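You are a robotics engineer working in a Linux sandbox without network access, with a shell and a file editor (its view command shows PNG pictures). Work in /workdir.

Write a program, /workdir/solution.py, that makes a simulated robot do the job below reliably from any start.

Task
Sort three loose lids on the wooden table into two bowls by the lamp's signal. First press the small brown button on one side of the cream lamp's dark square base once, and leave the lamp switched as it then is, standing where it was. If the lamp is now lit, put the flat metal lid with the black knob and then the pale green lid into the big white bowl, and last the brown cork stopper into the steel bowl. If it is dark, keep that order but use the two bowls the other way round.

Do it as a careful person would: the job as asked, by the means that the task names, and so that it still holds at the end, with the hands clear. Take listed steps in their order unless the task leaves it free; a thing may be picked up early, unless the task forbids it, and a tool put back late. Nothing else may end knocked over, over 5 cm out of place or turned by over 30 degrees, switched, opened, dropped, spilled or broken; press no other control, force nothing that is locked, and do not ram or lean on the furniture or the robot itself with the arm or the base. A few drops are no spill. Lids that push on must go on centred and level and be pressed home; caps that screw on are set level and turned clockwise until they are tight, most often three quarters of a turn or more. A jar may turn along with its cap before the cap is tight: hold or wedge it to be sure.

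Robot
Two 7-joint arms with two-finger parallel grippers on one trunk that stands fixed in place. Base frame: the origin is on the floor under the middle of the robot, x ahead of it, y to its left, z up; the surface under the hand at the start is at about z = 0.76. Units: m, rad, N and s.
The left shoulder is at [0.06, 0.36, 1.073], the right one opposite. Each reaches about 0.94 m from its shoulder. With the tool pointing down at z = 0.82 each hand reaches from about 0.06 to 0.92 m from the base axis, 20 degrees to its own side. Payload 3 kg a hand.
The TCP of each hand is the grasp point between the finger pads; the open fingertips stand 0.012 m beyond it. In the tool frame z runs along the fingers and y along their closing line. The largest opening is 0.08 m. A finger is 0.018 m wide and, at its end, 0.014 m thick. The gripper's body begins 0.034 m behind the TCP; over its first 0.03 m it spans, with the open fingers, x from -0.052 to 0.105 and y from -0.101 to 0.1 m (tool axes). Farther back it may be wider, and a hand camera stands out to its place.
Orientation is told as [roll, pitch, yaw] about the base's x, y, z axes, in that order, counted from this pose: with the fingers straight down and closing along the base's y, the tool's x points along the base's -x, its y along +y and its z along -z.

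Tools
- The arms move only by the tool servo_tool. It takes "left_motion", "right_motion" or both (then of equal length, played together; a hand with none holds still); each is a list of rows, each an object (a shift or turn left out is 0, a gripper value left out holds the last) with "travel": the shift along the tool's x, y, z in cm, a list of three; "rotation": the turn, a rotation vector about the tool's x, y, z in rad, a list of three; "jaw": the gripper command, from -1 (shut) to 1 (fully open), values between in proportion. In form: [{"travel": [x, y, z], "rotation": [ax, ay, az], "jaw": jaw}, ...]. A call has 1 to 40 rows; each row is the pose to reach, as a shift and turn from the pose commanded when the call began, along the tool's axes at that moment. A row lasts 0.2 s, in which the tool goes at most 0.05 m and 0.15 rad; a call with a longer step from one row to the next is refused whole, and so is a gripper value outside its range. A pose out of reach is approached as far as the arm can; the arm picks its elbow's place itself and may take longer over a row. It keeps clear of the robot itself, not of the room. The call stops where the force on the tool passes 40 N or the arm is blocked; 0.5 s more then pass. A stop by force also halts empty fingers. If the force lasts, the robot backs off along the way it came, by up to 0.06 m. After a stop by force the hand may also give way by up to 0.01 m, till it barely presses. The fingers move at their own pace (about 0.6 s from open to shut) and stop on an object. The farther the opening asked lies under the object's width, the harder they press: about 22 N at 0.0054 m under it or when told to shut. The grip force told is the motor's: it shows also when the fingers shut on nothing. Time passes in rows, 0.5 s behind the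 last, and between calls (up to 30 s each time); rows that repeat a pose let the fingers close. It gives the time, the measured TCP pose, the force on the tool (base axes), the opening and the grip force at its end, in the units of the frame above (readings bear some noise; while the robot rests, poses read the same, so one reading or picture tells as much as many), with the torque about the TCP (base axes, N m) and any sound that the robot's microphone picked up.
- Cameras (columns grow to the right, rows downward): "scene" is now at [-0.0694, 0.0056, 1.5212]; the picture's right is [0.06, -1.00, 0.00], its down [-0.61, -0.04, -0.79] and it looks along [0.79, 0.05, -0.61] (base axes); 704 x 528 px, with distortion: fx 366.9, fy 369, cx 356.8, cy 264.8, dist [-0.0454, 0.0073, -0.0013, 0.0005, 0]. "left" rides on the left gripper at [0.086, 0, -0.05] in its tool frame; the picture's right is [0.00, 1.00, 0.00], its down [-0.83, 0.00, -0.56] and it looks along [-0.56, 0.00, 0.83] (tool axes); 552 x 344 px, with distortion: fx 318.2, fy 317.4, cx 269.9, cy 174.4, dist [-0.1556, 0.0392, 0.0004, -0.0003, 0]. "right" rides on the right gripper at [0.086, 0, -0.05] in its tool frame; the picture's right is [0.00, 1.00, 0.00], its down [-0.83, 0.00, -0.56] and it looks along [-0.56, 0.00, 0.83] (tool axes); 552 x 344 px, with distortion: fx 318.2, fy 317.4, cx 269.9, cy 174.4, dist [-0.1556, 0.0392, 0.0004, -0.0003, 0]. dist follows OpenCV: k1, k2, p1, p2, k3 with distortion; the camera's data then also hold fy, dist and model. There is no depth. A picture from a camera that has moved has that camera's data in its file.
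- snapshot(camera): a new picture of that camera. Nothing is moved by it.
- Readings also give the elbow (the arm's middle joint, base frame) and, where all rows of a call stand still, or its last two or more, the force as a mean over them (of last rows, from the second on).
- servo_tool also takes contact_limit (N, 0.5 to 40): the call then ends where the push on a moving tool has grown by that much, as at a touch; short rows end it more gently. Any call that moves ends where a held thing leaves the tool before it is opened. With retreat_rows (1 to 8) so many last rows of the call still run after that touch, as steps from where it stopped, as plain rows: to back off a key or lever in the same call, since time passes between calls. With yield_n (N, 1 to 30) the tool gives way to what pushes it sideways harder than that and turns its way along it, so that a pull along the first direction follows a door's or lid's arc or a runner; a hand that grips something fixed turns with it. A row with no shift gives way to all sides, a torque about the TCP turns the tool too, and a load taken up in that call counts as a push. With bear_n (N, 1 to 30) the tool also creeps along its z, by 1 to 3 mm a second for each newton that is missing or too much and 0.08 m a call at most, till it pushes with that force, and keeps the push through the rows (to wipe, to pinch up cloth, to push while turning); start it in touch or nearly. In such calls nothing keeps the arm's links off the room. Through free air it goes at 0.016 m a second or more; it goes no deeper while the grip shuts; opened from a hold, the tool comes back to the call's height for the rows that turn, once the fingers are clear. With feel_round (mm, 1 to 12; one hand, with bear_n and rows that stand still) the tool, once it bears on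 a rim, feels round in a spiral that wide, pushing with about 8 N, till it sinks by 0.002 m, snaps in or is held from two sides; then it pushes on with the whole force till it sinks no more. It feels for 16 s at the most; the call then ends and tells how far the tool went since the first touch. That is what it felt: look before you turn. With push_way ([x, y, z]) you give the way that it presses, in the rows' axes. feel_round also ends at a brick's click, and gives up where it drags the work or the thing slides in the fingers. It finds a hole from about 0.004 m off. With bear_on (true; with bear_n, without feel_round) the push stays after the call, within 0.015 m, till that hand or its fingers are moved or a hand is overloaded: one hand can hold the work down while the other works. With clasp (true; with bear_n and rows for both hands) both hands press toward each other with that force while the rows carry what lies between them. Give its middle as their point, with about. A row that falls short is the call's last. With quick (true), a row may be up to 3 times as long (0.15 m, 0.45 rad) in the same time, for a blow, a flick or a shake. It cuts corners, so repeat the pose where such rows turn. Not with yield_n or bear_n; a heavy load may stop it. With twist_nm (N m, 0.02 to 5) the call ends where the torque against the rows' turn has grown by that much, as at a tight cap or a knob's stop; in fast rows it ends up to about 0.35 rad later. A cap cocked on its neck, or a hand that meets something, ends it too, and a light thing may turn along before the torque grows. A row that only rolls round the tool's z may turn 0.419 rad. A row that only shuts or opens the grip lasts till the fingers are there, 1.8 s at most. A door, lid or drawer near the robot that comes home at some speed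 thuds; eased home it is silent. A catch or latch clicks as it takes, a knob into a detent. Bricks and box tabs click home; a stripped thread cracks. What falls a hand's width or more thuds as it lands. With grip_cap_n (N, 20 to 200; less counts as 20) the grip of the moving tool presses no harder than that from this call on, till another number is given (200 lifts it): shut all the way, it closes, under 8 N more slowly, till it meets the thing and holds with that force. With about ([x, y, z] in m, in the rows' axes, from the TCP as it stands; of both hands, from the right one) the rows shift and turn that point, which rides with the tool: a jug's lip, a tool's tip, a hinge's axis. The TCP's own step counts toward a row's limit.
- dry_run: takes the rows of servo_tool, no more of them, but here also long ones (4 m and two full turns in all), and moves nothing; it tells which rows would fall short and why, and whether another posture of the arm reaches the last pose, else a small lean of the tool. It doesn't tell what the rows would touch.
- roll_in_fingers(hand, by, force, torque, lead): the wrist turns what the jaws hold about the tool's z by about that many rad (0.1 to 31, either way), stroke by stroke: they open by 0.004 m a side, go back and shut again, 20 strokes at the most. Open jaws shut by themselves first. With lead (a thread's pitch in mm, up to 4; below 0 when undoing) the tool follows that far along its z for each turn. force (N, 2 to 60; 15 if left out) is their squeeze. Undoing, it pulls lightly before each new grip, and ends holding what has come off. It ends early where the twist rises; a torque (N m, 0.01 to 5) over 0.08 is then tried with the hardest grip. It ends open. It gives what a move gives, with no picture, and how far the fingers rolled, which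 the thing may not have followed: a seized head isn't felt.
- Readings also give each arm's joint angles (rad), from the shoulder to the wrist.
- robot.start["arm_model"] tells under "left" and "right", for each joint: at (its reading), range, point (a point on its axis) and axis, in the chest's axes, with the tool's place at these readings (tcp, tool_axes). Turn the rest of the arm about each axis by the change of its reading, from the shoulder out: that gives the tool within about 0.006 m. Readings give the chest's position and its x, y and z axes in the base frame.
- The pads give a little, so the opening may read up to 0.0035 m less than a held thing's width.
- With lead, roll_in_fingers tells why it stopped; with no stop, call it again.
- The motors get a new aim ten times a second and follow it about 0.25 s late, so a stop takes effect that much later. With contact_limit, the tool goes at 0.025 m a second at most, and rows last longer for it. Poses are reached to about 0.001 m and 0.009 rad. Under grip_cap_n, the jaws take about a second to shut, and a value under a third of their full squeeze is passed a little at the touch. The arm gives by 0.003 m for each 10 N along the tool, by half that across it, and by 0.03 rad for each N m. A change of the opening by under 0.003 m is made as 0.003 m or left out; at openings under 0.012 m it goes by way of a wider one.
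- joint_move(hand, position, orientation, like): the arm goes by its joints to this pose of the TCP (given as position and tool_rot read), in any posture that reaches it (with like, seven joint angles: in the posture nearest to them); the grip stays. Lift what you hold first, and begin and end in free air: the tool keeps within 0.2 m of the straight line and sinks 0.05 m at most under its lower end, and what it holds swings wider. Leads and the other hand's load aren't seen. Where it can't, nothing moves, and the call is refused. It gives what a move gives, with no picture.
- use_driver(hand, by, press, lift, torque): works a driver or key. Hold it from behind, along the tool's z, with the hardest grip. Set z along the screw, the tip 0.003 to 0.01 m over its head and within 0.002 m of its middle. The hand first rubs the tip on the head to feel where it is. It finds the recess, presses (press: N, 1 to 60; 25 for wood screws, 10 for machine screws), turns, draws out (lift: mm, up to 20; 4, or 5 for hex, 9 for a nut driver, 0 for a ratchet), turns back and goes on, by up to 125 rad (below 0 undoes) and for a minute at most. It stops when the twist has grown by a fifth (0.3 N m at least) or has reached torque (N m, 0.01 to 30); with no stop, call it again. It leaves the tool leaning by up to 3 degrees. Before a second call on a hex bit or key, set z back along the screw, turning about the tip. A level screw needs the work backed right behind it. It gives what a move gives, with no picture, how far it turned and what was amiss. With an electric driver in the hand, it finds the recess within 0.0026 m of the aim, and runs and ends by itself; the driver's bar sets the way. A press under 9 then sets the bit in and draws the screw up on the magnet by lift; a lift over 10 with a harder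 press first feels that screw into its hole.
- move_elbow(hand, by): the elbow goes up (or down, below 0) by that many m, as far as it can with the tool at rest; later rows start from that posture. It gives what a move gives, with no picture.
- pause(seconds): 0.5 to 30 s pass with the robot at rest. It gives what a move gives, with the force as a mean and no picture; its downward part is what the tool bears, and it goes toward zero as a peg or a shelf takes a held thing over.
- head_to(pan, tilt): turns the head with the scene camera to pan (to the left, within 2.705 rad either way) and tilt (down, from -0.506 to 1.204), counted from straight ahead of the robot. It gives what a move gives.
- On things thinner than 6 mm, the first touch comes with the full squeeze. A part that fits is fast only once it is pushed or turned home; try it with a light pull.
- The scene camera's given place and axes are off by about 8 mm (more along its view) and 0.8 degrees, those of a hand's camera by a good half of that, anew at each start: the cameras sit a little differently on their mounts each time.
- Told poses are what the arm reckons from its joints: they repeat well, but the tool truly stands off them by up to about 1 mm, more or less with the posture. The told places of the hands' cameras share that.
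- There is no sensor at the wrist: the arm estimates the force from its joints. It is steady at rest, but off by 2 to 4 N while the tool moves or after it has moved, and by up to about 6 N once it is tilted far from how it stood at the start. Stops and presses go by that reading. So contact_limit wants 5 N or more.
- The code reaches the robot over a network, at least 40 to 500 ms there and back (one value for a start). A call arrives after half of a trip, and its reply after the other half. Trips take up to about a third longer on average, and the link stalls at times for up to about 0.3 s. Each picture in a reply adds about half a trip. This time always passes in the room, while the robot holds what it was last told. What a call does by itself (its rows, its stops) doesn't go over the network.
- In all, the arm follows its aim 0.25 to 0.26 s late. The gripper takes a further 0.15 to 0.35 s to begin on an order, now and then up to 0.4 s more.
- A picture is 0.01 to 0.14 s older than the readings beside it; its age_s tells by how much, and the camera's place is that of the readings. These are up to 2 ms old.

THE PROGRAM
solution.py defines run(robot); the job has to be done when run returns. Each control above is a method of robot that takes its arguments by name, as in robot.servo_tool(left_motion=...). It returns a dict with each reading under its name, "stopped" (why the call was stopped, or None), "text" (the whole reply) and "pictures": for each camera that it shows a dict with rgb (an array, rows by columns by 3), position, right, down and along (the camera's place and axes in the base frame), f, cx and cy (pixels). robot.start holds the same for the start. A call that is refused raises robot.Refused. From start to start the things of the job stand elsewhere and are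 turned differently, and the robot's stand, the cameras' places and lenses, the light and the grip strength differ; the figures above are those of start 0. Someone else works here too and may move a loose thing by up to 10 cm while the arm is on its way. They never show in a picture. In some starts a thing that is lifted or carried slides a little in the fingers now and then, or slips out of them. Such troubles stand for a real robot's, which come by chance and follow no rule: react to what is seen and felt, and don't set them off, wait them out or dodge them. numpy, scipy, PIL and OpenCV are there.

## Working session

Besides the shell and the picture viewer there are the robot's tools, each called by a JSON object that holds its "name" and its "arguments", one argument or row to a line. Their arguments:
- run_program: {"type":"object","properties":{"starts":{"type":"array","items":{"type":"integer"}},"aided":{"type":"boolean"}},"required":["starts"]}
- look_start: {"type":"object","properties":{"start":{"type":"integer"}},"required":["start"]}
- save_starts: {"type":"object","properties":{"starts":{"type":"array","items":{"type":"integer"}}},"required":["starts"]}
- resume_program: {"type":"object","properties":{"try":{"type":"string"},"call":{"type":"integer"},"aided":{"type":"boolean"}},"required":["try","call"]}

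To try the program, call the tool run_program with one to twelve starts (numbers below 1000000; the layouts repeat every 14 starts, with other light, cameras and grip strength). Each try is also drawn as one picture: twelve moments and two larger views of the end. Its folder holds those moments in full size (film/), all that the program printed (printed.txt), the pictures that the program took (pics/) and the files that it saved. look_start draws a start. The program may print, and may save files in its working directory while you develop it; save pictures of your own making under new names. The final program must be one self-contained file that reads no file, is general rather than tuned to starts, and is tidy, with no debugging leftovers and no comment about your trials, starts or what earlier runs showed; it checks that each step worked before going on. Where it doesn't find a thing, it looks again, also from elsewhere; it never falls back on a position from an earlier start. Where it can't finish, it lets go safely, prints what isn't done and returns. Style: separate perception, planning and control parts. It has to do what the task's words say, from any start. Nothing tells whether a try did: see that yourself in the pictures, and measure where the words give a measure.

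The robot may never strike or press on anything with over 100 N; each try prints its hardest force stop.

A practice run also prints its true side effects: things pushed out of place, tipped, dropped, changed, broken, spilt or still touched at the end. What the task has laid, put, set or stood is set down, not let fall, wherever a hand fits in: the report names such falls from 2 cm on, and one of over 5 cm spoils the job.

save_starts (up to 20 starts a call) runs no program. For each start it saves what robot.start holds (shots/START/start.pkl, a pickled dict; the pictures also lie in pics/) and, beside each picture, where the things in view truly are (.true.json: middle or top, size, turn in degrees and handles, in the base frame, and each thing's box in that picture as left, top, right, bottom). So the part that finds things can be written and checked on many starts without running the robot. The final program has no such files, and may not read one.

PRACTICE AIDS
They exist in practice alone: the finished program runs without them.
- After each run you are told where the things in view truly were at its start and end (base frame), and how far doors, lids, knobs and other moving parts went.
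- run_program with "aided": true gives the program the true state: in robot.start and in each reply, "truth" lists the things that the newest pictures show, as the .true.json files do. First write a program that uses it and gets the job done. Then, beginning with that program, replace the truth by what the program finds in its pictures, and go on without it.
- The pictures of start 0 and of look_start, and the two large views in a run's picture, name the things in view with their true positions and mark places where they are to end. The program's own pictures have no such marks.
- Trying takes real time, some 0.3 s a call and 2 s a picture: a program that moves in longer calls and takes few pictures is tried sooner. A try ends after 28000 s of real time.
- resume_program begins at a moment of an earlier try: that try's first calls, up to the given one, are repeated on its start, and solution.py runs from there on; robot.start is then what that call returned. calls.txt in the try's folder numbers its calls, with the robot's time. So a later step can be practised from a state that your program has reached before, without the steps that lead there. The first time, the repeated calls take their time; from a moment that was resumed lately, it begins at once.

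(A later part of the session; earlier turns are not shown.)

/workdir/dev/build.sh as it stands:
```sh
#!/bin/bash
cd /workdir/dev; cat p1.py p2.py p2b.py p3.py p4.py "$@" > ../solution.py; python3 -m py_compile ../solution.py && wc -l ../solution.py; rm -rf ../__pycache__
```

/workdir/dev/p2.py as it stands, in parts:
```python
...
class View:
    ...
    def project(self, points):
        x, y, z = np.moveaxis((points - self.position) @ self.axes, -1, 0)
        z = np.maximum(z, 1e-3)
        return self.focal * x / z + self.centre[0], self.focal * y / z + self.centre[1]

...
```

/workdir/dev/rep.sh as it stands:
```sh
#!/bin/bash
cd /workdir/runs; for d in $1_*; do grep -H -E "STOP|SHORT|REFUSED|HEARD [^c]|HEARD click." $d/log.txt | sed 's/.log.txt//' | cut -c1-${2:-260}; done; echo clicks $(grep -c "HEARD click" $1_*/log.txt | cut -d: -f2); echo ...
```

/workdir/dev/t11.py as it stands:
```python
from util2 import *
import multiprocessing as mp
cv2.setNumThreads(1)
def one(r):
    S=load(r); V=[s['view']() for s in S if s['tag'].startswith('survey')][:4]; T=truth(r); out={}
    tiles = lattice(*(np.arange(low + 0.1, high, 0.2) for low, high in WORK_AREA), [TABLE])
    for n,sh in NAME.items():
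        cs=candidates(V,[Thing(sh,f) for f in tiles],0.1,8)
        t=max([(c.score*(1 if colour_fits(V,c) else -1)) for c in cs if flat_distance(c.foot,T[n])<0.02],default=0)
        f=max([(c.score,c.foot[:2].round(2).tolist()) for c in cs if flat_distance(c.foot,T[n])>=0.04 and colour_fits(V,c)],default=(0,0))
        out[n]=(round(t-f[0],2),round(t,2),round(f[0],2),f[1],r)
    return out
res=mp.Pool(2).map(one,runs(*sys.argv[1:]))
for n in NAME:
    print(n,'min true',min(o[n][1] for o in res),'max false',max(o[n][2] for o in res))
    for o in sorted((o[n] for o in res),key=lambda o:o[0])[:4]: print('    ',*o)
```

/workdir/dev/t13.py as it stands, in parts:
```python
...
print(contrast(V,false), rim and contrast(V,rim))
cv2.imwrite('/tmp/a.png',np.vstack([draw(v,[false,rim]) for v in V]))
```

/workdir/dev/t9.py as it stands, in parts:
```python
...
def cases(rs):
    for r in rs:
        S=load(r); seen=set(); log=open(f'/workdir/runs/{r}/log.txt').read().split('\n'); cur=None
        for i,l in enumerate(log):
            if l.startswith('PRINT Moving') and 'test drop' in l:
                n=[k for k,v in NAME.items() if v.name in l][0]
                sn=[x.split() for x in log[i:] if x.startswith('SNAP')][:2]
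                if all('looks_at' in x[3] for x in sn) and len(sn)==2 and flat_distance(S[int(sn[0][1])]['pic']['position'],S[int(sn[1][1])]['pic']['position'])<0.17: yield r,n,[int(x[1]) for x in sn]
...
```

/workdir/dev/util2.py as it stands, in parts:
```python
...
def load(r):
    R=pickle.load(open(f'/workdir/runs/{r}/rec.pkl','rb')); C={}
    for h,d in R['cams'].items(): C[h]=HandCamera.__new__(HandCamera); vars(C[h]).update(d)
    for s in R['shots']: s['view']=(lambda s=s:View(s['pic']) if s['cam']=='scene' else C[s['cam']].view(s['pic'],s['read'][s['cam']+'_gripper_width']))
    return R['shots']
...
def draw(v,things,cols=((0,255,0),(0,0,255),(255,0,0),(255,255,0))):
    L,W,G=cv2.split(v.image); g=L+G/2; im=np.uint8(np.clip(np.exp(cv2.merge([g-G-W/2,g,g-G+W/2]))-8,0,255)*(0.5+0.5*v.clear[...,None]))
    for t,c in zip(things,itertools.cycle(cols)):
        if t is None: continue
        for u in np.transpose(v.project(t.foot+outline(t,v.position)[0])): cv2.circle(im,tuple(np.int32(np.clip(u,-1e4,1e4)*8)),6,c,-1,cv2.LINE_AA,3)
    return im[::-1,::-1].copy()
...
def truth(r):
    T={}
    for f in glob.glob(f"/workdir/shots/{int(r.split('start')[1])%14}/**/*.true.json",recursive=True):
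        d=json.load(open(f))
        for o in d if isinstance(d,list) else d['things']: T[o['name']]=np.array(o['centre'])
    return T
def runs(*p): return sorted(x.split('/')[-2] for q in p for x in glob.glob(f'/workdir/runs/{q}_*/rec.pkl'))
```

{"name": "run_program", "arguments": {
  "starts": [7,21],
  "aided": true
}}

```text
start 7: the program ran to its end; ended at 347 s after 149 calls; force stops 0; side effects: none; picture: runs/021_start7/film.png
truly, at the start (base frame, m): night lamp button middle [0.642, 0.24, 0.782], slid to -0.0 (shut 0.0, open 0.002); phin lid middle [0.65, -0.078, 0.769], turned -113.0 degrees; noodle bowl middle [0.72, 0.07, 0.796], turned 0.0 degrees; teapot lid middle [0.708, -0.196, 0.777], turned -113.0 degrees; flask cork middle [0.743, -0.33, 0.785], turned -5.0 degrees; steel weighing bowl middle [0.87, -0.3, 0.786], turned 3.0 degrees; rechargeable night lamp middle [0.72, 0.28, 0.887], turned -90.0 degrees
truly, at the end (base frame, m): phin lid middle [0.72, 0.068, 0.773], turned 72.0 degrees; noodle bowl middle [0.72, 0.07, 0.796], turned 0.0 degrees; teapot lid middle [0.721, 0.071, 0.799], turned -143.0 degrees; flask cork middle [0.879, -0.297, 0.792], turned -79.0 degrees; steel weighing bowl middle [0.872, -0.299, 0.786], turned 2.0 degrees
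truly, parts that move: night lamp button slides from 0 (shut) to 2 (open) mm: -0 at the start, -0 to -0 on the way, -0 at the end; citrus press lever turns from 0 (shut) to 80 (open) degrees: 0 at the start, 0 to 0 on the way, 0 at the end; sealer arm turns from 0 (shut) to 20 (open) degrees: -0 at the start, -0 to -0 on the way, -0 at the end; sealer time dial turns from 0 (shut) to 180 (open) degrees: 0 at the start, 0 to 0 on the way, 0 at the end
The lamp is now lit.
Moving the metal lid: test drop.
The metal lid is in the white bowl.
Moving the green lid: test drop.
The green lid is in the white bowl.
Moving the cork stopper: test drop.
The cork stopper is in the steel bowl.
The job is done.

start 21: the program ran to its end; ended at 347 s after 131 calls; force stops 0; side effects: teapot lid was dropped, not set down; teapot lid was let fall 9 cm into its place; picture: runs/021_start21/film.png
truly, at the start (base frame, m): night lamp button middle [0.642, 0.24, 0.782], slid to -0.0 (shut 0.0, open 0.002); phin lid middle [0.65, -0.078, 0.769], turned -113.0 degrees; noodle bowl middle [0.72, 0.07, 0.796], turned 0.0 degrees; teapot lid middle [0.708, -0.196, 0.777], turned -113.0 degrees; flask cork middle [0.743, -0.33, 0.785], turned -5.0 degrees; steel weighing bowl middle [0.87, -0.3, 0.786], turned 3.0 degrees; rechargeable night lamp middle [0.72, 0.28, 0.887], turned -90.0 degrees
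truly, at the end (base frame, m): phin lid middle [0.722, 0.076, 0.774], turned -119.0 degrees; noodle bowl middle [0.72, 0.07, 0.796], turned 0.0 degrees; teapot lid middle [0.719, 0.039, 0.795], turned -120.0 degrees; flask cork middle [0.873, -0.3, 0.789], turned -130.0 degrees; steel weighing bowl middle [0.87, -0.3, 0.786], turned 3.0 degrees
truly, parts that move: night lamp button slides from 0 (shut) to 2 (open) mm: -0 at the start, -0 to -0 on the way, -0 at the end; citrus press lever turns from 0 (shut) to 80 (open) degrees: 0 at the start, 0 to 0 on the way, 0 at the end; sealer arm turns from 0 (shut) to 20 (open) degrees: -0 at the start, -0 to -0 on the way, -0 at the end; sealer time dial turns from 0 (shut) to 180 (open) degrees: 0 at the start, 0 to 0 on the way, 0 at the end
The lamp is now lit.
Moving the metal lid: test drop.
The metal lid is in the white bowl.
Moving the green lid: test drop.
The green lid is in the white bowl.
Moving the cork stopper: test drop.
The cork stopper is in the steel bowl.
The job is done.
```

```bash
cd /workdir/dev && grep -A2 DROP ../runs/021_start7/log.txt | grep TRUE; ./build.sh tail.py; grep -c "experiment" ../solution.py
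```

```text
   TRUE moved phin lid [0.681, -0.016, 0.874] -> [0.664, -0.038, 0.769] tilt 0
   TRUE moved teapot lid [0.713, -0.098, 0.843] -> [0.733, -0.082, 0.777] tilt 0
   TRUE moved flask cork [0.764, -0.324, 0.86] -> [0.786, -0.32, 0.788] tilt 58
1570 ../solution.py
0
```

{"name": "run_program", "arguments": {
  "starts": [50,51,52,53,54,55,56,57,58,59,60,61]
}}

```text
start 50: the program ran to its end; ended at 230 s after 102 calls; force stops 0; side effects: none; picture: runs/022_start50/film.png
truly, at the start (base frame, m): night lamp button middle [0.642, 0.24, 0.782], slid to -0.0 (shut 0.0, open 0.002); phin lid middle [0.582, -0.103, 0.769], turned 67.0 degrees; noodle bowl middle [0.72, 0.07, 0.796], turned 0.0 degrees; teapot lid middle [0.719, -0.149, 0.777], turned -20.0 degrees; flask cork middle [0.745, -0.477, 0.785], turned -135.0 degrees; steel weighing bowl middle [0.87, -0.3, 0.786], turned 3.0 degrees; rechargeable night lamp middle [0.72, 0.28, 0.887], turned -90.0 degrees
truly, at the end (base frame, m): phin lid middle [0.722, 0.071, 0.773], turned 118.0 degrees; noodle bowl middle [0.72, 0.07, 0.796], turned 0.0 degrees; teapot lid middle [0.722, 0.072, 0.799], turned 20.0 degrees; flask cork middle [0.872, -0.299, 0.789], turned -120.0 degrees; steel weighing bowl middle [0.87, -0.3, 0.786], turned 3.0 degrees
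truly, parts that move: night lamp button slides from 0 (shut) to 2 (open) mm: -0 at the start, -0 to -0 on the way, -0 at the end; citrus press lever turns from 0 (shut) to 80 (open) degrees: 0 at the start, 0 to 0 on the way, 0 at the end; sealer arm turns from 0 (shut) to 20 (open) degrees: -0 at the start, -0 to -0 on the way, -0 at the end; packing scale tare button slides from 0 (shut) to 2 (open) mm: -0 at the start, -0 to -0 on the way, -0 at the end; calculator clear key slides from 0 (shut) to 2 (open) mm: -0 at the start, -0 to -0 on the way, -0 at the end; sealer time dial turns from 0 (shut) to 180 (open) degrees: 0 at the start, 0 to 0 on the way, 0 at the end; ice shaver crank turns from 0 (shut) to 360 (open) degrees: -0 at the start, -0 to -0 on the way, -0 at the end
The lamp is now lit.
Moving the metal lid: it is no longer where it was.
The metal lid is in the white bowl.
The green lid is in the white bowl.
The cork stopper is in the steel bowl.
The job is done.

start 51: the program ran to its end; ended at 223 s after 94 calls; force stops 0; side effects: none; picture: runs/022_start51/film.png
truly, at the start (base frame, m): night lamp button middle [0.642, 0.19, 0.782], slid to -0.0 (shut 0.0, open 0.002); phin lid middle [0.556, -0.098, 0.769], turned -94.0 degrees; noodle bowl middle [0.72, 0.02, 0.796], turned 0.0 degrees; teapot lid middle [0.68, -0.243, 0.777], turned 3.0 degrees; flask cork middle [0.63, -0.44, 0.785], turned 92.0 degrees; steel weighing bowl middle [0.87, -0.35, 0.786], turned 3.0 degrees
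truly, at the end (base frame, m): phin lid middle [0.72, 0.02, 0.773], turned -68.0 degrees; noodle bowl middle [0.72, 0.02, 0.796], turned 0.0 degrees; teapot lid middle [0.721, 0.021, 0.799], turned 47.0 degrees; flask cork middle [0.871, -0.351, 0.789], turned 88.0 degrees; steel weighing bowl middle [0.87, -0.35, 0.786], turned 3.0 degrees
truly, parts that move: night lamp button slides from 0 (shut) to 2 (open) mm: -0 at the start, -0 to -0 on the way, -0 at the end; citrus press lever turns from 0 (shut) to 80 (open) degrees: 0 at the start, 0 to 0 on the way, 0 at the end; sealer arm turns from 0 (shut) to 20 (open) degrees: -0 at the start, -0 to -0 on the way, -0 at the end; sealer time dial turns from 0 (shut) to 180 (open) degrees: 0 at the start, 0 to 0 on the way, 0 at the end
The lamp is now lit.
The metal lid is in the white bowl.
The green lid is in the white bowl.
The cork stopper is in the steel bowl.
The job is done.

start 52: the program ran to its end; ended at 283 s after 120 calls; force stops 0; side effects: none; picture: runs/022_start52/film.png
truly, at the start (base frame, m): night lamp button middle [0.642, 0.29, 0.782], slid to -0.0 (shut 0.0, open 0.002); phin lid middle [0.581, -0.022, 0.769], turned -4.0 degrees; noodle bowl middle [0.72, 0.12, 0.796], turned 0.0 degrees; teapot lid middle [0.679, -0.143, 0.777], turned -154.0 degrees; flask cork middle [0.618, -0.248, 0.785], turned 96.0 degrees; steel weighing bowl middle [0.87, -0.25, 0.786], turned 3.0 degrees; rechargeable night lamp middle [0.72, 0.33, 0.887], turned -90.0 degrees; lime half middle [0.857, -0.123, 0.774], turned -11.0 degrees; lime half middle [0.857, -0.077, 0.774], turned -9.0 degrees; lime saucer middle [0.87, -0.1, 0.768], turned -10.0 degrees
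truly, at the end (base frame, m): phin lid middle [0.721, 0.12, 0.773], turned 102.0 degrees; noodle bowl middle [0.72, 0.12, 0.796], turned 0.0 degrees; teapot lid middle [0.722, 0.121, 0.799], turned -137.0 degrees; flask cork middle [0.871, -0.251, 0.789], turned 93.0 degrees; steel weighing bowl middle [0.87, -0.25, 0.786], turned 3.0 degrees
truly, parts that move: night lamp button slides from 0 (shut) to 2 (open) mm: -0 at the start, -0 to -0 on the way, -0 at the end; citrus press lever turns from 0 (shut) to 80 (open) degrees: 0 at the start, 0 to 0 on the way, 0 at the end; sealer arm turns from 0 (shut) to 20 (open) degrees: -0 at the start, -0 to -0 on the way, -0 at the end; calculator clear key slides from 0 (shut) to 2 (open) mm: -0 at the start, -0 to -0 on the way, -0 at the end; calculator one key slides from 0 (shut) to 2 (open) mm: -0 at the start, -0 to -0 on the way, -0 at the end; packing scale tare button slides from 0 (shut) to 2 (open) mm: -0 at the start, -0 to -0 on the way, -0 at the end; ice shaver crank turns from 0 (shut) to 360 (open) degrees: -0 at the start, -0 to -0 on the way, -0 at the end
The lamp is now lit.
Moving the metal lid: it is no longer where it was.
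The metal lid is in the white bowl.
The green lid is in the white bowl.
The cork stopper is in the steel bowl.
The job is done.

start 53: the program ran to its end; ended at 228 s after 94 calls; force stops 0; side effects: none; picture: runs/022_start53/film.png
truly, at the start (base frame, m): night lamp button middle [0.642, 0.24, 0.782], slid to -0.0 (shut 0.0, open 0.002); phin lid middle [0.591, -0.146, 0.769], turned 148.0 degrees; noodle bowl middle [0.627, 0.033, 0.796], turned 87.0 degrees; teapot lid middle [0.702, -0.197, 0.777], turned -110.0 degrees; flask cork middle [0.75, -0.502, 0.785], turned -58.0 degrees; steel weighing bowl middle [0.87, -0.3, 0.786], turned 3.0 degrees; rechargeable night lamp middle [0.72, 0.28, 0.887], turned -90.0 degrees
truly, at the end (base frame, m): phin lid middle [0.629, 0.034, 0.773], turned 77.0 degrees; noodle bowl middle [0.627, 0.033, 0.796], turned 87.0 degrees; teapot lid middle [0.629, 0.032, 0.799], turned -102.0 degrees; flask cork middle [0.872, -0.299, 0.789], turned -55.0 degrees; steel weighing bowl middle [0.87, -0.3, 0.786], turned 3.0 degrees
truly, parts that move: night lamp button slides from 0 (shut) to 2 (open) mm: -0 at the start, -0 to -0 on the way, -0 at the end; citrus press lever turns from 0 (shut) to 80 (open) degrees: 0 at the start, 0 to 0 on the way, 0 at the end; sealer arm turns from 0 (shut) to 20 (open) degrees: -0 at the start, -0 to -0 on the way, -0 at the end; packing scale tare button slides from 0 (shut) to 2 (open) mm: -0 at the start, -0 to -0 on the way, -0 at the end; calculator clear key slides from 0 (shut) to 2 (open) mm: -0 at the start, -0 to -0 on the way, -0 at the end; calculator one key slides from 0 (shut) to 2 (open) mm: -0 at the start, -0 to -0 on the way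, -0 at the end; ice shaver crank turns from 0 (shut) to 360 (open) degrees: -0 at the start, -0 to -0 on the way, -0 at the end
The lamp is now lit.
The metal lid is in the white bowl.
The green lid is in the white bowl.
The cork stopper is in the steel bowl.
The job is done.

start 54: the program ran to its end; ended at 245 s after 112 calls; force stops 0; side effects: none; picture: runs/022_start54/film.png
truly, at the start (base frame, m): night lamp button middle [0.642, 0.24, 0.782], slid to -0.0 (shut 0.0, open 0.002); phin lid middle [0.572, -0.16, 0.769], turned -86.0 degrees; noodle bowl middle [0.72, 0.07, 0.796], turned 0.0 degrees; teapot lid middle [0.71, -0.205, 0.777], turned -95.0 degrees; flask cork middle [0.655, -0.314, 0.785], turned -77.0 degrees; steel weighing bowl middle [0.793, -0.357, 0.786], turned 6.0 degrees; rechargeable night lamp middle [0.72, 0.28, 0.887], turned -90.0 degrees
truly, at the end (base frame, m): phin lid middle [0.722, 0.071, 0.773], turned 56.0 degrees; noodle bowl middle [0.72, 0.07, 0.796], turned 0.0 degrees; teapot lid middle [0.72, 0.071, 0.799], turned -98.0 degrees; flask cork middle [0.791, -0.354, 0.789], turned -81.0 degrees; steel weighing bowl middle [0.793, -0.357, 0.786], turned 6.0 degrees
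truly, parts that move: night lamp button slides from 0 (shut) to 2 (open) mm: -0 at the start, -0 to -0 on the way, -0 at the end; citrus press lever turns from 0 (shut) to 80 (open) degrees: 0 at the start, 0 to 0 on the way, 0 at the end; sealer arm turns from 0 (shut) to 20 (open) degrees: -0 at the start, -0 to -0 on the way, -0 at the end
The lamp is now lit.
The metal lid is in the white bowl.
Moving the green lid: the right arm was stopped: stopped in row 6 (right hand): the held thing left the tool; the commanded pose is now the measured one.
The green lid is in the white bowl.
The cork stopper is in the steel bowl.
The job is done.

start 55: the program ran to its end; ended at 276 s after 114 calls; force stops 0; side effects: none; picture: runs/022_start55/film.png
truly, at the start (base frame, m): night lamp button middle [0.692, 0.24, 0.782], slid to -0.0 (shut 0.0, open 0.002); phin lid middle [0.611, -0.13, 0.769], turned -13.0 degrees; noodle bowl middle [0.77, 0.07, 0.796], turned 0.0 degrees; teapot lid middle [0.688, -0.234, 0.777], turned -84.0 degrees; flask cork middle [0.886, -0.452, 0.785], turned -106.0 degrees; steel weighing bowl middle [0.92, -0.3, 0.786], turned 3.0 degrees; rechargeable night lamp middle [0.77, 0.28, 0.887], turned -90.0 degrees
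truly, at the end (base frame, m): night lamp button middle [0.694, 0.24, 0.782], slid to -0.0 (shut 0.0, open 0.002); phin lid middle [0.77, 0.07, 0.773], turned 90.0 degrees; noodle bowl middle [0.77, 0.07, 0.796], turned 0.0 degrees; teapot lid middle [0.771, 0.072, 0.799], turned -64.0 degrees; flask cork middle [0.918, -0.3, 0.789], turned -59.0 degrees; steel weighing bowl middle [0.92, -0.3, 0.786], turned 3.0 degrees
truly, parts that move: night lamp button slides from 0 (shut) to 2 (open) mm: -0 at the start, -0 to -0 on the way, -0 at the end; citrus press lever turns from 0 (shut) to 80 (open) degrees: 0 at the start, 0 to 0 on the way, 0 at the end; sealer arm turns from 0 (shut) to 20 (open) degrees: -0 at the start, -0 to -0 on the way, -0 at the end; packing scale tare button slides from 0 (shut) to 2 (open) mm: -0 at the start, -0 to -0 on the way, -0 at the end
The lamp is now lit.
The metal lid is in the white bowl.
The green lid is in the white bowl.
Moving the cork stopper: the right arm was stopped: stopped in row 5 (right hand): the held thing left the tool; the commanded pose is now the measured one.
The cork stopper is in the steel bowl.
The job is done.

start 56: the program ran to its end; ended at 252 s after 103 calls; force stops 0; side effects: none; picture: runs/022_start56/film.png
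truly, at the start (base frame, m): night lamp button middle [0.692, 0.29, 0.782], slid to -0.0 (shut 0.0, open 0.002); phin lid middle [0.688, -0.057, 0.769], turned 82.0 degrees; noodle bowl middle [0.738, 0.13, 0.796], turned -95.0 degrees; teapot lid middle [0.772, -0.156, 0.777], turned -96.0 degrees; flask cork middle [0.67, -0.419, 0.785], turned -96.0 degrees; steel weighing bowl middle [0.92, -0.25, 0.786], turned 3.0 degrees; rechargeable night lamp middle [0.77, 0.33, 0.887], turned -90.0 degrees; stone mortar middle [0.95, 0.3, 0.8], turned 0.0 degrees; stone pestle middle [0.94, 0.192, 0.778], turned 4.0 degrees
truly, at the end (base frame, m): night lamp button middle [0.697, 0.29, 0.782], slid to -0.0 (shut 0.0, open 0.002); phin lid middle [0.739, 0.13, 0.773], turned 154.0 degrees; noodle bowl middle [0.738, 0.13, 0.796], turned -95.0 degrees; teapot lid middle [0.739, 0.131, 0.799], turned -75.0 degrees; flask cork middle [0.922, -0.249, 0.789], turned -22.0 degrees; steel weighing bowl middle [0.92, -0.25, 0.786], turned 3.0 degrees
truly, parts that move: night lamp button slides from 0 (shut) to 2 (open) mm: -0 at the start, -0 to -0 on the way, -0 at the end; citrus press lever turns from 0 (shut) to 80 (open) degrees: 0 at the start, 0 to 0 on the way, 0 at the end; sealer arm turns from 0 (shut) to 20 (open) degrees: -0 at the start, -0 to -0 on the way, -0 at the end
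The lamp is now lit.
Moving the metal lid: it is no longer where it was.
The metal lid is in the white bowl.
The green lid is in the white bowl.
The cork stopper is in the steel bowl.
The job is done.

start 57: the program ran to its end; ended at 227 s after 94 calls; force stops 0; side effects: none; picture: runs/022_start57/film.png
truly, at the start (base frame, m): night lamp button middle [0.692, 0.39, 0.782], slid to -0.0 (shut 0.0, open 0.002); phin lid middle [0.617, -0.014, 0.769], turned 64.0 degrees; noodle bowl middle [0.77, 0.22, 0.796], turned 0.0 degrees; teapot lid middle [0.735, -0.051, 0.777], turned 62.0 degrees; flask cork middle [0.667, -0.382, 0.785], turned 111.0 degrees; steel weighing bowl middle [0.92, -0.15, 0.786], turned 3.0 degrees; rechargeable night lamp middle [0.77, 0.43, 0.887], turned -90.0 degrees; juice glass middle [0.91, 0.13, 0.81], turned 11.0 degrees; lime half middle [0.907, -0.023, 0.774], turned -11.0 degrees; stone pestle middle [0.94, 0.292, 0.778], turned 4.0 degrees
truly, at the end (base frame, m): night lamp button middle [0.692, 0.39, 0.782], slid to -0.0 (shut 0.0, open 0.002); noodle bowl middle [0.77, 0.22, 0.796], turned 0.0 degrees; teapot lid middle [0.77, 0.221, 0.799], turned 155.0 degrees; flask cork middle [0.925, -0.148, 0.789], turned 176.0 degrees; steel weighing bowl middle [0.92, -0.15, 0.786], turned 3.0 degrees
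truly, parts that move: night lamp button slides from 0 (shut) to 2 (open) mm: -0 at the start, -0 to -0 on the way, -0 at the end; citrus press lever turns from 0 (shut) to 80 (open) degrees: 0 at the start, 0 to 0 on the way, 0 at the end; sealer arm turns from 0 (shut) to 20 (open) degrees: -0 at the start, -0 to -0 on the way, -0 at the end; calculator clear key slides from 0 (shut) to 2 (open) mm: -0 at the start, -0 to -0 on the way, -0 at the end; calculator one key slides from 0 (shut) to 2 (open) mm: -0 at the start, -0 to -0 on the way, -0 at the end; calculator zero key slides from 0 (shut) to 2 (open) mm: -0 at the start, -0 to -0 on the way, -0 at the end; calculator four key slides from 0 (shut) to 2 (open) mm: -0 at the start, -0 to -0 on the way, -0 at the end; sealer time dial turns from 0 (shut) to 180 (open) degrees: 0 at the start, 0 to 0 on the way, 0 at the end
The lamp is now lit.
The metal lid is in the white bowl.
The green lid is in the white bowl.
The cork stopper is in the steel bowl.
The job is done.

start 58: the program ran to its end; ended at 224 s after 94 calls; force stops 0; side effects: none; picture: runs/022_start58/film.png
truly, at the start (base frame, m): night lamp button middle [0.642, 0.29, 0.782], slid to -0.0 (shut 0.0, open 0.002); phin lid middle [0.6, -0.104, 0.769], turned -172.0 degrees; noodle bowl middle [0.692, 0.1, 0.796], turned 90.0 degrees; teapot lid middle [0.72, -0.13, 0.777], turned 0.0 degrees; flask cork middle [0.591, -0.435, 0.785], turned 145.0 degrees; steel weighing bowl middle [0.87, -0.25, 0.786], turned 3.0 degrees; rechargeable night lamp middle [0.72, 0.33, 0.887], turned -90.0 degrees; juice glass middle [0.86, 0.03, 0.81], turned 11.0 degrees; stone pestle middle [0.89, 0.192, 0.778], turned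 4.0 degrees; stone mortar middle [0.9, 0.3, 0.8], turned 0.0 degrees; lime half middle [0.857, -0.077, 0.774], turned -9.0 degrees
truly, at the end (base frame, m): night lamp button middle [0.647, 0.29, 0.782], slid to -0.0 (shut 0.0, open 0.002); phin lid middle [0.693, 0.101, 0.773], turned -162.0 degrees; noodle bowl middle [0.692, 0.1, 0.796], turned 90.0 degrees; teapot lid middle [0.694, 0.102, 0.799], turned -20.0 degrees; flask cork middle [0.872, -0.249, 0.789], turned 161.0 degrees; steel weighing bowl middle [0.87, -0.25, 0.786], turned 3.0 degrees
truly, parts that move: night lamp button slides from 0 (shut) to 2 (open) mm: -0 at the start, -0 to -0 on the way, -0 at the end; citrus press lever turns from 0 (shut) to 80 (open) degrees: 0 at the start, 0 to 0 on the way, 0 at the end; sealer arm turns from 0 (shut) to 20 (open) degrees: -0 at the start, -0 to -0 on the way, -0 at the end; sealer time dial turns from 0 (shut) to 180 (open) degrees: 0 at the start, 0 to 0 on the way, 0 at the end
The lamp is now lit.
The metal lid is in the white bowl.
The green lid is in the white bowl.
The cork stopper is in the steel bowl.
The job is done.

start 59: the program ran to its end; ended at 201 s after 94 calls; force stops 0; side effects: none; picture: runs/022_start59/film.png
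truly, at the start (base frame, m): night lamp button middle [0.642, 0.24, 0.782], slid to -0.0 (shut 0.0, open 0.002); phin lid middle [0.613, -0.098, 0.769], turned 37.0 degrees; noodle bowl middle [0.697, 0.065, 0.796], turned 85.0 degrees; teapot lid middle [0.72, -0.18, 0.777], turned 0.0 degrees; flask cork middle [0.717, -0.513, 0.785], turned -57.0 degrees; steel weighing bowl middle [0.87, -0.3, 0.786], turned 3.0 degrees; rechargeable night lamp middle [0.72, 0.28, 0.887], turned -90.0 degrees; juice glass middle [0.86, -0.02, 0.81], turned 11.0 degrees; stone pestle middle [0.89, 0.142, 0.778], turned 4.0 degrees; stone mortar middle [0.9, 0.25, 0.8], turned 0.0 degrees
truly, at the end (base frame, m): phin lid middle [0.699, 0.065, 0.773], turned 9.0 degrees; noodle bowl middle [0.697, 0.065, 0.796], turned 85.0 degrees; teapot lid middle [0.702, 0.062, 0.799], turned 67.0 degrees; flask cork middle [0.876, -0.299, 0.789], turned -63.0 degrees; steel weighing bowl middle [0.87, -0.3, 0.786], turned 3.0 degrees
truly, parts that move: night lamp button slides from 0 (shut) to 2 (open) mm: -0 at the start, -0 to -0 on the way, -0 at the end; citrus press lever turns from 0 (shut) to 80 (open) degrees: 0 at the start, 0 to 0 on the way, 0 at the end; sealer arm turns from 0 (shut) to 20 (open) degrees: -0 at the start, -0 to -0 on the way, -0 at the end; packing scale tare button slides from 0 (shut) to 2 (open) mm: -0 at the start, -0 to -0 on the way, -0 at the end; calculator clear key slides from 0 (shut) to 2 (open) mm: -0 at the start, -0 to -0 on the way, -0 at the end; calculator one key slides from 0 (shut) to 2 (open) mm: -0 at the start, -0 to -0 on the way, -0 at the end; sealer time dial turns from 0 (shut) to 180 (open) degrees: 0 at the start,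 0 to 0 on the way, 0 at the end
The lamp is now lit.
The metal lid is in the white bowl.
The green lid is in the white bowl.
The cork stopper is in the steel bowl.
The job is done.

start 60: the program ran to its end; ended at 212 s after 102 calls; force stops 0; side effects: none; picture: runs/022_start60/film.png
truly, at the start (base frame, m): night lamp button middle [0.642, 0.24, 0.782], slid to -0.0 (shut 0.0, open 0.002); phin lid middle [0.574, -0.143, 0.769], turned -171.0 degrees; noodle bowl middle [0.617, 0.026, 0.796], turned 110.0 degrees; teapot lid middle [0.679, -0.213, 0.777], turned -5.0 degrees; flask cork middle [0.751, -0.485, 0.785], turned -56.0 degrees; steel weighing bowl middle [0.87, -0.3, 0.786], turned 3.0 degrees; rechargeable night lamp middle [0.72, 0.28, 0.887], turned -90.0 degrees
truly, at the end (base frame, m): night lamp button middle [0.645, 0.24, 0.782], slid to -0.0 (shut 0.0, open 0.002); phin lid middle [0.617, 0.027, 0.773], turned 130.0 degrees; noodle bowl middle [0.617, 0.026, 0.796], turned 110.0 degrees; teapot lid middle [0.617, 0.027, 0.799], turned 18.0 degrees; flask cork middle [0.869, -0.3, 0.789], turned -42.0 degrees; steel weighing bowl middle [0.87, -0.3, 0.786], turned 3.0 degrees
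truly, parts that move: night lamp button slides from 0 (shut) to 2 (open) mm: -0 at the start, -0 to -0 on the way, -0 at the end; sealer arm turns from 0 (shut) to 20 (open) degrees: -0 at the start, -0 to -0 on the way, -0 at the end; citrus press lever turns from 0 (shut) to 80 (open) degrees: 0 at the start, 0 to 0 on the way, 0 at the end; packing scale tare button slides from 0 (shut) to 2 (open) mm: -0 at the start, -0 to -0 on the way, -0 at the end; calculator clear key slides from 0 (shut) to 2 (open) mm: -0 at the start, -0 to -0 on the way, -0 at the end; sealer time dial turns from 0 (shut) to 180 (open) degrees: 0 at the start, 0 to 0 on the way, 0 at the end
The lamp is now lit.
The metal lid is in the white bowl.
Moving the green lid: it is no longer where it was.
The green lid is in the white bowl.
The cork stopper is in the steel bowl.
The job is done.

start 61: the program ran to its end; ended at 237 s after 94 calls; force stops 0; side effects: none; picture: runs/022_start61/film.png
truly, at the start (base frame, m): night lamp button middle [0.642, 0.19, 0.782], slid to -0.0 (shut 0.0, open 0.002); phin lid middle [0.568, -0.096, 0.769], turned -81.0 degrees; noodle bowl middle [0.72, 0.02, 0.796], turned 0.0 degrees; teapot lid middle [0.699, -0.234, 0.777], turned -82.0 degrees; flask cork middle [0.815, -0.471, 0.785], turned -105.0 degrees; steel weighing bowl middle [0.87, -0.35, 0.786], turned 3.0 degrees; rechargeable night lamp middle [0.72, 0.23, 0.887], turned -90.0 degrees; stone mortar middle [0.9, 0.2, 0.8], turned 0.0 degrees; stone pestle middle [0.89, 0.092, 0.778], turned 4.0 degrees; juice glass middle [0.86, -0.07, 0.81], turned 11.0 degrees
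truly, at the end (base frame, m): phin lid middle [0.722, 0.021, 0.773], turned -43.0 degrees; noodle bowl middle [0.72, 0.02, 0.796], turned 0.0 degrees; teapot lid middle [0.722, 0.021, 0.799], turned -38.0 degrees; flask cork middle [0.872, -0.35, 0.789], turned -96.0 degrees; steel weighing bowl middle [0.87, -0.35, 0.786], turned 3.0 degrees
truly, parts that move: night lamp button slides from 0 (shut) to 2 (open) mm: -0 at the start, -0 to -0 on the way, -0 at the end; citrus press lever turns from 0 (shut) to 80 (open) degrees: 0 at the start, 0 to 0 on the way, 0 at the end; sealer arm turns from 0 (shut) to 20 (open) degrees: -0 at the start, -0 to -0 on the way, -0 at the end; packing scale tare button slides from 0 (shut) to 2 (open) mm: -0 at the start, -0 to -0 on the way, -0 at the end; sealer time dial turns from 0 (shut) to 180 (open) degrees: 0 at the start, 0 to 0 on the way, 0 at the end
The lamp is now lit.
The metal lid is in the white bowl.
The green lid is in the white bowl.
The cork stopper is in the steel bowl.
The job is done.
```

```bash
cd /workdir && dev/rep.sh 022 200; for s in 54 55; do grep -B11 -A14 "STOP.*held thing left" runs/022_start$s/log.txt | grep -v "update white\|update steel\|in_bowl\|update None" | cut -c1-190; echo; done; cd dev; python3 t11.py 022 2>&1 | tail -20
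```

```text
022_start54:r t 143.2 set_in/carry [0.7127, -0.1534, 0.8587] [-2.2, -1.1, 0.3] 0.0 15.7 q [0.4, 0.6, -0.1, 1.9, 0.2, 0.4, -0.2] STOP stopped in row 6 (right hand): the held thing left the tool; the co
022_start55:r t 191.9 set_in/carry [0.8864, -0.4508, 0.9094] [-0.6, -0.3, -1.8] 0.0 32.1 q [-0.3, 0.9, 0.3, 1.3, -0.1, 0.4, -3.3] STOP stopped in row 5 (right hand): the held thing left the tool; the 
clicks 1 1 1 1 1 1 1 1 1 1 1 1
jointmoves 0 0 0 0 0 0 1 0 0 0 0 0
surveys 4 4 12 4 4 4 4 4 4 4 4 4
r t 134.7 pick_up [0.7116, -0.2046, 0.8833] [-0.9, -1.5, 0.2] 0.0388 0.1 q [0.4, 0.5, -0.2, 2.0, 0.2, 0.4, -0.1] 
SNAP 18 right pick_up
   tracked pick_up green lid [0.7104, -0.2045, 0.76] tilt 0 score 1.18 cpu 0.1
r t 136.5 pick_up [0.711, -0.2043, 0.8138] [-1.6, -1.6, -0.7] 0.0388 0.1 q [0.4, 0.7, -0.1, 1.9, 0.2, 0.3, -0.2] 
SNAP 19 right pick_up
   tracked pick_up green lid [0.7095, -0.2047, 0.76] tilt 0 score 1.06 cpu 0.1
r t 138.0 pick_up [0.7084, -0.2044, 0.8095] [-0.7, -1.3, -0.5] 0.0388 0.0 q [0.4, 0.7, -0.1, 1.9, 0.2, 0.3, -0.2] 
r t 139.8 pick_up [0.7096, -0.205, 0.7937] [-1.6, -0.5, 0.6] 0.0388 0.0 q [0.4, 0.7, -0.1, 1.9, 0.2, 0.2, -0.2] 
r t 141.2 pick_up/set_opening [0.7095, -0.205, 0.7937] [-1.7, -0.6, 0.5] 0.0167 20.7 q [0.4, 0.7, -0.1, 1.9, 0.2, 0.2, -0.2] 
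   plan_release release_in 0.1808 | at [0.7205, 0.0712, 0.8155] yaw 45 lean 16 cpu 0.2
   plan_carry carry [0.09, 0.1, 0.1, 0.1, 0.1, 0.13, 0.14, 0.14, 0.14, 0.14, 0.14, 0.14, 0.14] cpu 0.1
r t 143.2 set_in/carry [0.7127, -0.1534, 0.8587] [-2.2, -1.1, 0.3] 0.0 15.7 q [0.4, 0.6, -0.1, 1.9, 0.2, 0.4, -0.2] STOP stopped in row 6 (right hand): the held thing left the tool; the comm
PRINT Moving the green lid: the right arm was stopped: stopped in row 6 (right hand): the held thing left the tool; the commanded pose is now the measured one.
r t 144.5 free_hand/let_go/set_opening [0.7128, -0.1537, 0.8583] [-2.3, -0.9, 0.3] 0.031 0.1 q [0.4, 0.6, -0.1, 1.9, 0.2, 0.4, -0.2] 
r t 146.1 free_hand/let_go [0.7125, -0.1534, 0.8884] [-1.5, -1.3, -0.4] 0.031 0.2 q [0.4, 0.5, -0.1, 1.9, 0.2, 0.4, -0.1] 
r t 147.9 locate/looks_at/look_from/travel/rise [0.7126, -0.1529, 1.0006] [-1.2, -1.7, -0.6] 0.031 0.1 q [0.5, 0.4, -0.2, 1.9, 0.1, 0.7, -0.1] 
r t 150.1 locate/looks_at/look_from/travel [0.6744, -0.1654, 1.0899] [-1.3, -1.3, -0.8] 0.08 0.0 q [0.5, 0.3, -0.2, 1.6, 0.0, 1.2, -0.0] 
SNAP 20 right locate/looks_at/look_from
r t 153.9 locate/looks_at/look_from/travel [0.6845, -0.2279, 1.0894] [-1.3, -0.1, -0.1] 0.08 0.0 q [0.3, 0.3, -0.1, 1.7, 0.0, 1.2, -1.0] 
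SNAP 21 right locate/looks_at/look_from
   best_fit find_fallen green lid [0.7107, -0.1902, 0.76] tilt 0 score 1.17 cpu 0.3

r t 183.1 pick_up [0.8873, -0.45, 0.9011] [-0.9, -0.7, -1.8] 0.0481 0.1 q [-0.3, 0.9, 0.3, 1.3, -0.1, 0.4, -3.3] 
SNAP 24 right pick_up
   tracked pick_up cork stopper [0.8863, -0.4508, 0.76] tilt 0 score 0.94 cpu 0.1
r t 185.0 pick_up [0.8858, -0.4512, 0.8304] [-0.8, -1.0, -0.7] 0.0481 0.0 q [-0.3, 1.0, 0.2, 1.3, -0.1, 0.3, -3.4] 
SNAP 25 right pick_up
   tracked pick_up cork stopper [0.8867, -0.4509, 0.76] tilt 0 score 0.97 cpu 0.2
r t 186.4 pick_up [0.8869, -0.4512, 0.8277] [-0.8, -0.7, 0.4] 0.0481 0.0 q [-0.3, 1.1, 0.2, 1.3, -0.1, 0.3, -3.4] 
r t 188.3 pick_up [0.8868, -0.4502, 0.8103] [-0.8, 0.1, 0.0] 0.0481 0.0 q [-0.3, 1.1, 0.2, 1.2, -0.1, 0.3, -3.4] 
r t 190.3 pick_up/set_opening [0.8868, -0.4502, 0.8104] [-0.8, 0.3, 0.1] 0.0263 41.9 q [-0.3, 1.1, 0.2, 1.2, -0.1, 0.3, -3.4] 
   plan_release release_in 0.9148 | at [0.9218, -0.2986, 0.8149] yaw 172 lean -30 cpu 0.1
   plan_carry carry [0.19, 0.19, 0.19, 0.19, 0.19, 0.19, 0.19, 0.19] cpu 0.2
r t 191.9 set_in/carry [0.8864, -0.4508, 0.9094] [-0.6, -0.3, -1.8] 0.0 32.1 q [-0.3, 0.9, 0.3, 1.3, -0.1, 0.4, -3.3] STOP stopped in row 5 (right hand): the held thing left the tool; the co
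PRINT Moving the cork stopper: the right arm was stopped: stopped in row 5 (right hand): the held thing left the tool; the commanded pose is now the measured one.
r t 193.3 free_hand/let_go/set_opening [0.8864, -0.451, 0.9089] [-0.8, -0.3, -1.1] 0.04 0.1 q [-0.3, 0.9, 0.3, 1.3, -0.1, 0.4, -3.3] 
r t 195.0 free_hand/let_go [0.8868, -0.4511, 0.9392] [-0.2, -0.6, -1.4] 0.04 0.0 q [-0.3, 0.9, 0.3, 1.3, -0.1, 0.5, -3.3] 
r t 196.5 locate/looks_at/look_from/travel/rise [0.8866, -0.4508, 0.9995] [-0.4, -0.1, -0.6] 0.04 0.2 q [-0.3, 0.8, 0.3, 1.3, -0.1, 0.6, -3.3] 
r t 204.1 locate/looks_at/look_from/travel [0.8017, -0.4414, 1.0904] [-0.1, -0.3, 0.2] 0.0799 0.2 q [0.0, 0.7, -0.3, 1.0, 0.2, 1.5, -0.1] 
SNAP 26 right locate/looks_at/look_from
r t 207.6 locate/looks_at/look_from/travel [0.7959, -0.501, 1.0899] [0.3, 0.0, -0.7] 0.0799 0.1 q [-0.1, 0.7, -0.1, 0.9, 0.1, 1.5, -1.0] 
SNAP 27 right locate/looks_at/look_from

teapot lid min true 0.7 max false 0.51
     0.21 0.7 0.49 [0.86, -0.63] 022_start52
     0.46 0.93 0.47 [0.86, -0.68] 022_start50
     0.47 0.92 0.45 [0.91, -0.52] 022_start57
     0.5 0.97 0.47 [0.86, -0.62] 022_start58
flask cork min true 0.63 max false 0.37
     0.44 0.81 0.37 [0.86, -0.74] 022_start55
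     0.63 0.63 0 0 022_start52
     0.73 0.73 0 0 022_start58
     0.76 0.76 0 0 022_start53
noodle bowl min true 0.79 max false 0.38
     0.48 0.79 0.31 [0.71, 0.34] 022_start52
     0.6 0.94 0.33 [0.77, 0.44] 022_start57
     0.7 1.07 0.37 [1.02, -0.71] 022_start50
     0.75 1.08 0.33 [0.71, 0.35] 022_start58
steel weighing bowl min true 0.75 max false 0.75
     0.08 0.83 0.75 [0.99, 0.43] 022_start57
     0.17 0.75 0.57 [0.94, 0.31] 022_start52
     0.43 0.84 0.41 [0.98, 0.33] 022_start56
     0.5 0.89 0.39 [0.98, 0.29] 022_start55
```

```bash
cd /workdir/dev && cat > t14.py <<'E'
from util2 import *
ims=[]
for r in runs(sys.argv[1]):
    S=load(r); log=open(f'/workdir/runs/{r}/log.txt').read().split('\n')
    i=[k for k,l in enumerate(log) if l.startswith('PRINT The green lid is in')][0]
    n=int([l for l in log[:i] if l.startswith('SNAP')][-1].split()[1]); v=S[n]['view']()
    u=np.int32(v.project(truth(r)['noodle bowl'])); im=draw(v,[])[::-1,::-1]
    im=cv2.copyMakeBorder(im,110,110,110,110,0)[u[1]:u[1]+220,u[0]:u[0]+220][::-1,::-1].copy()
    cv2.putText(im,r[9:],(3,15),0,0.5,(0,0,255),1); ims.append(im)
cv2.imwrite('/tmp/a.png',np.vstack([np.hstack(ims[k:k+4]) for k in range(0,12,4)]))
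E
python3 t14.py 022
```

```text
(no output)
```

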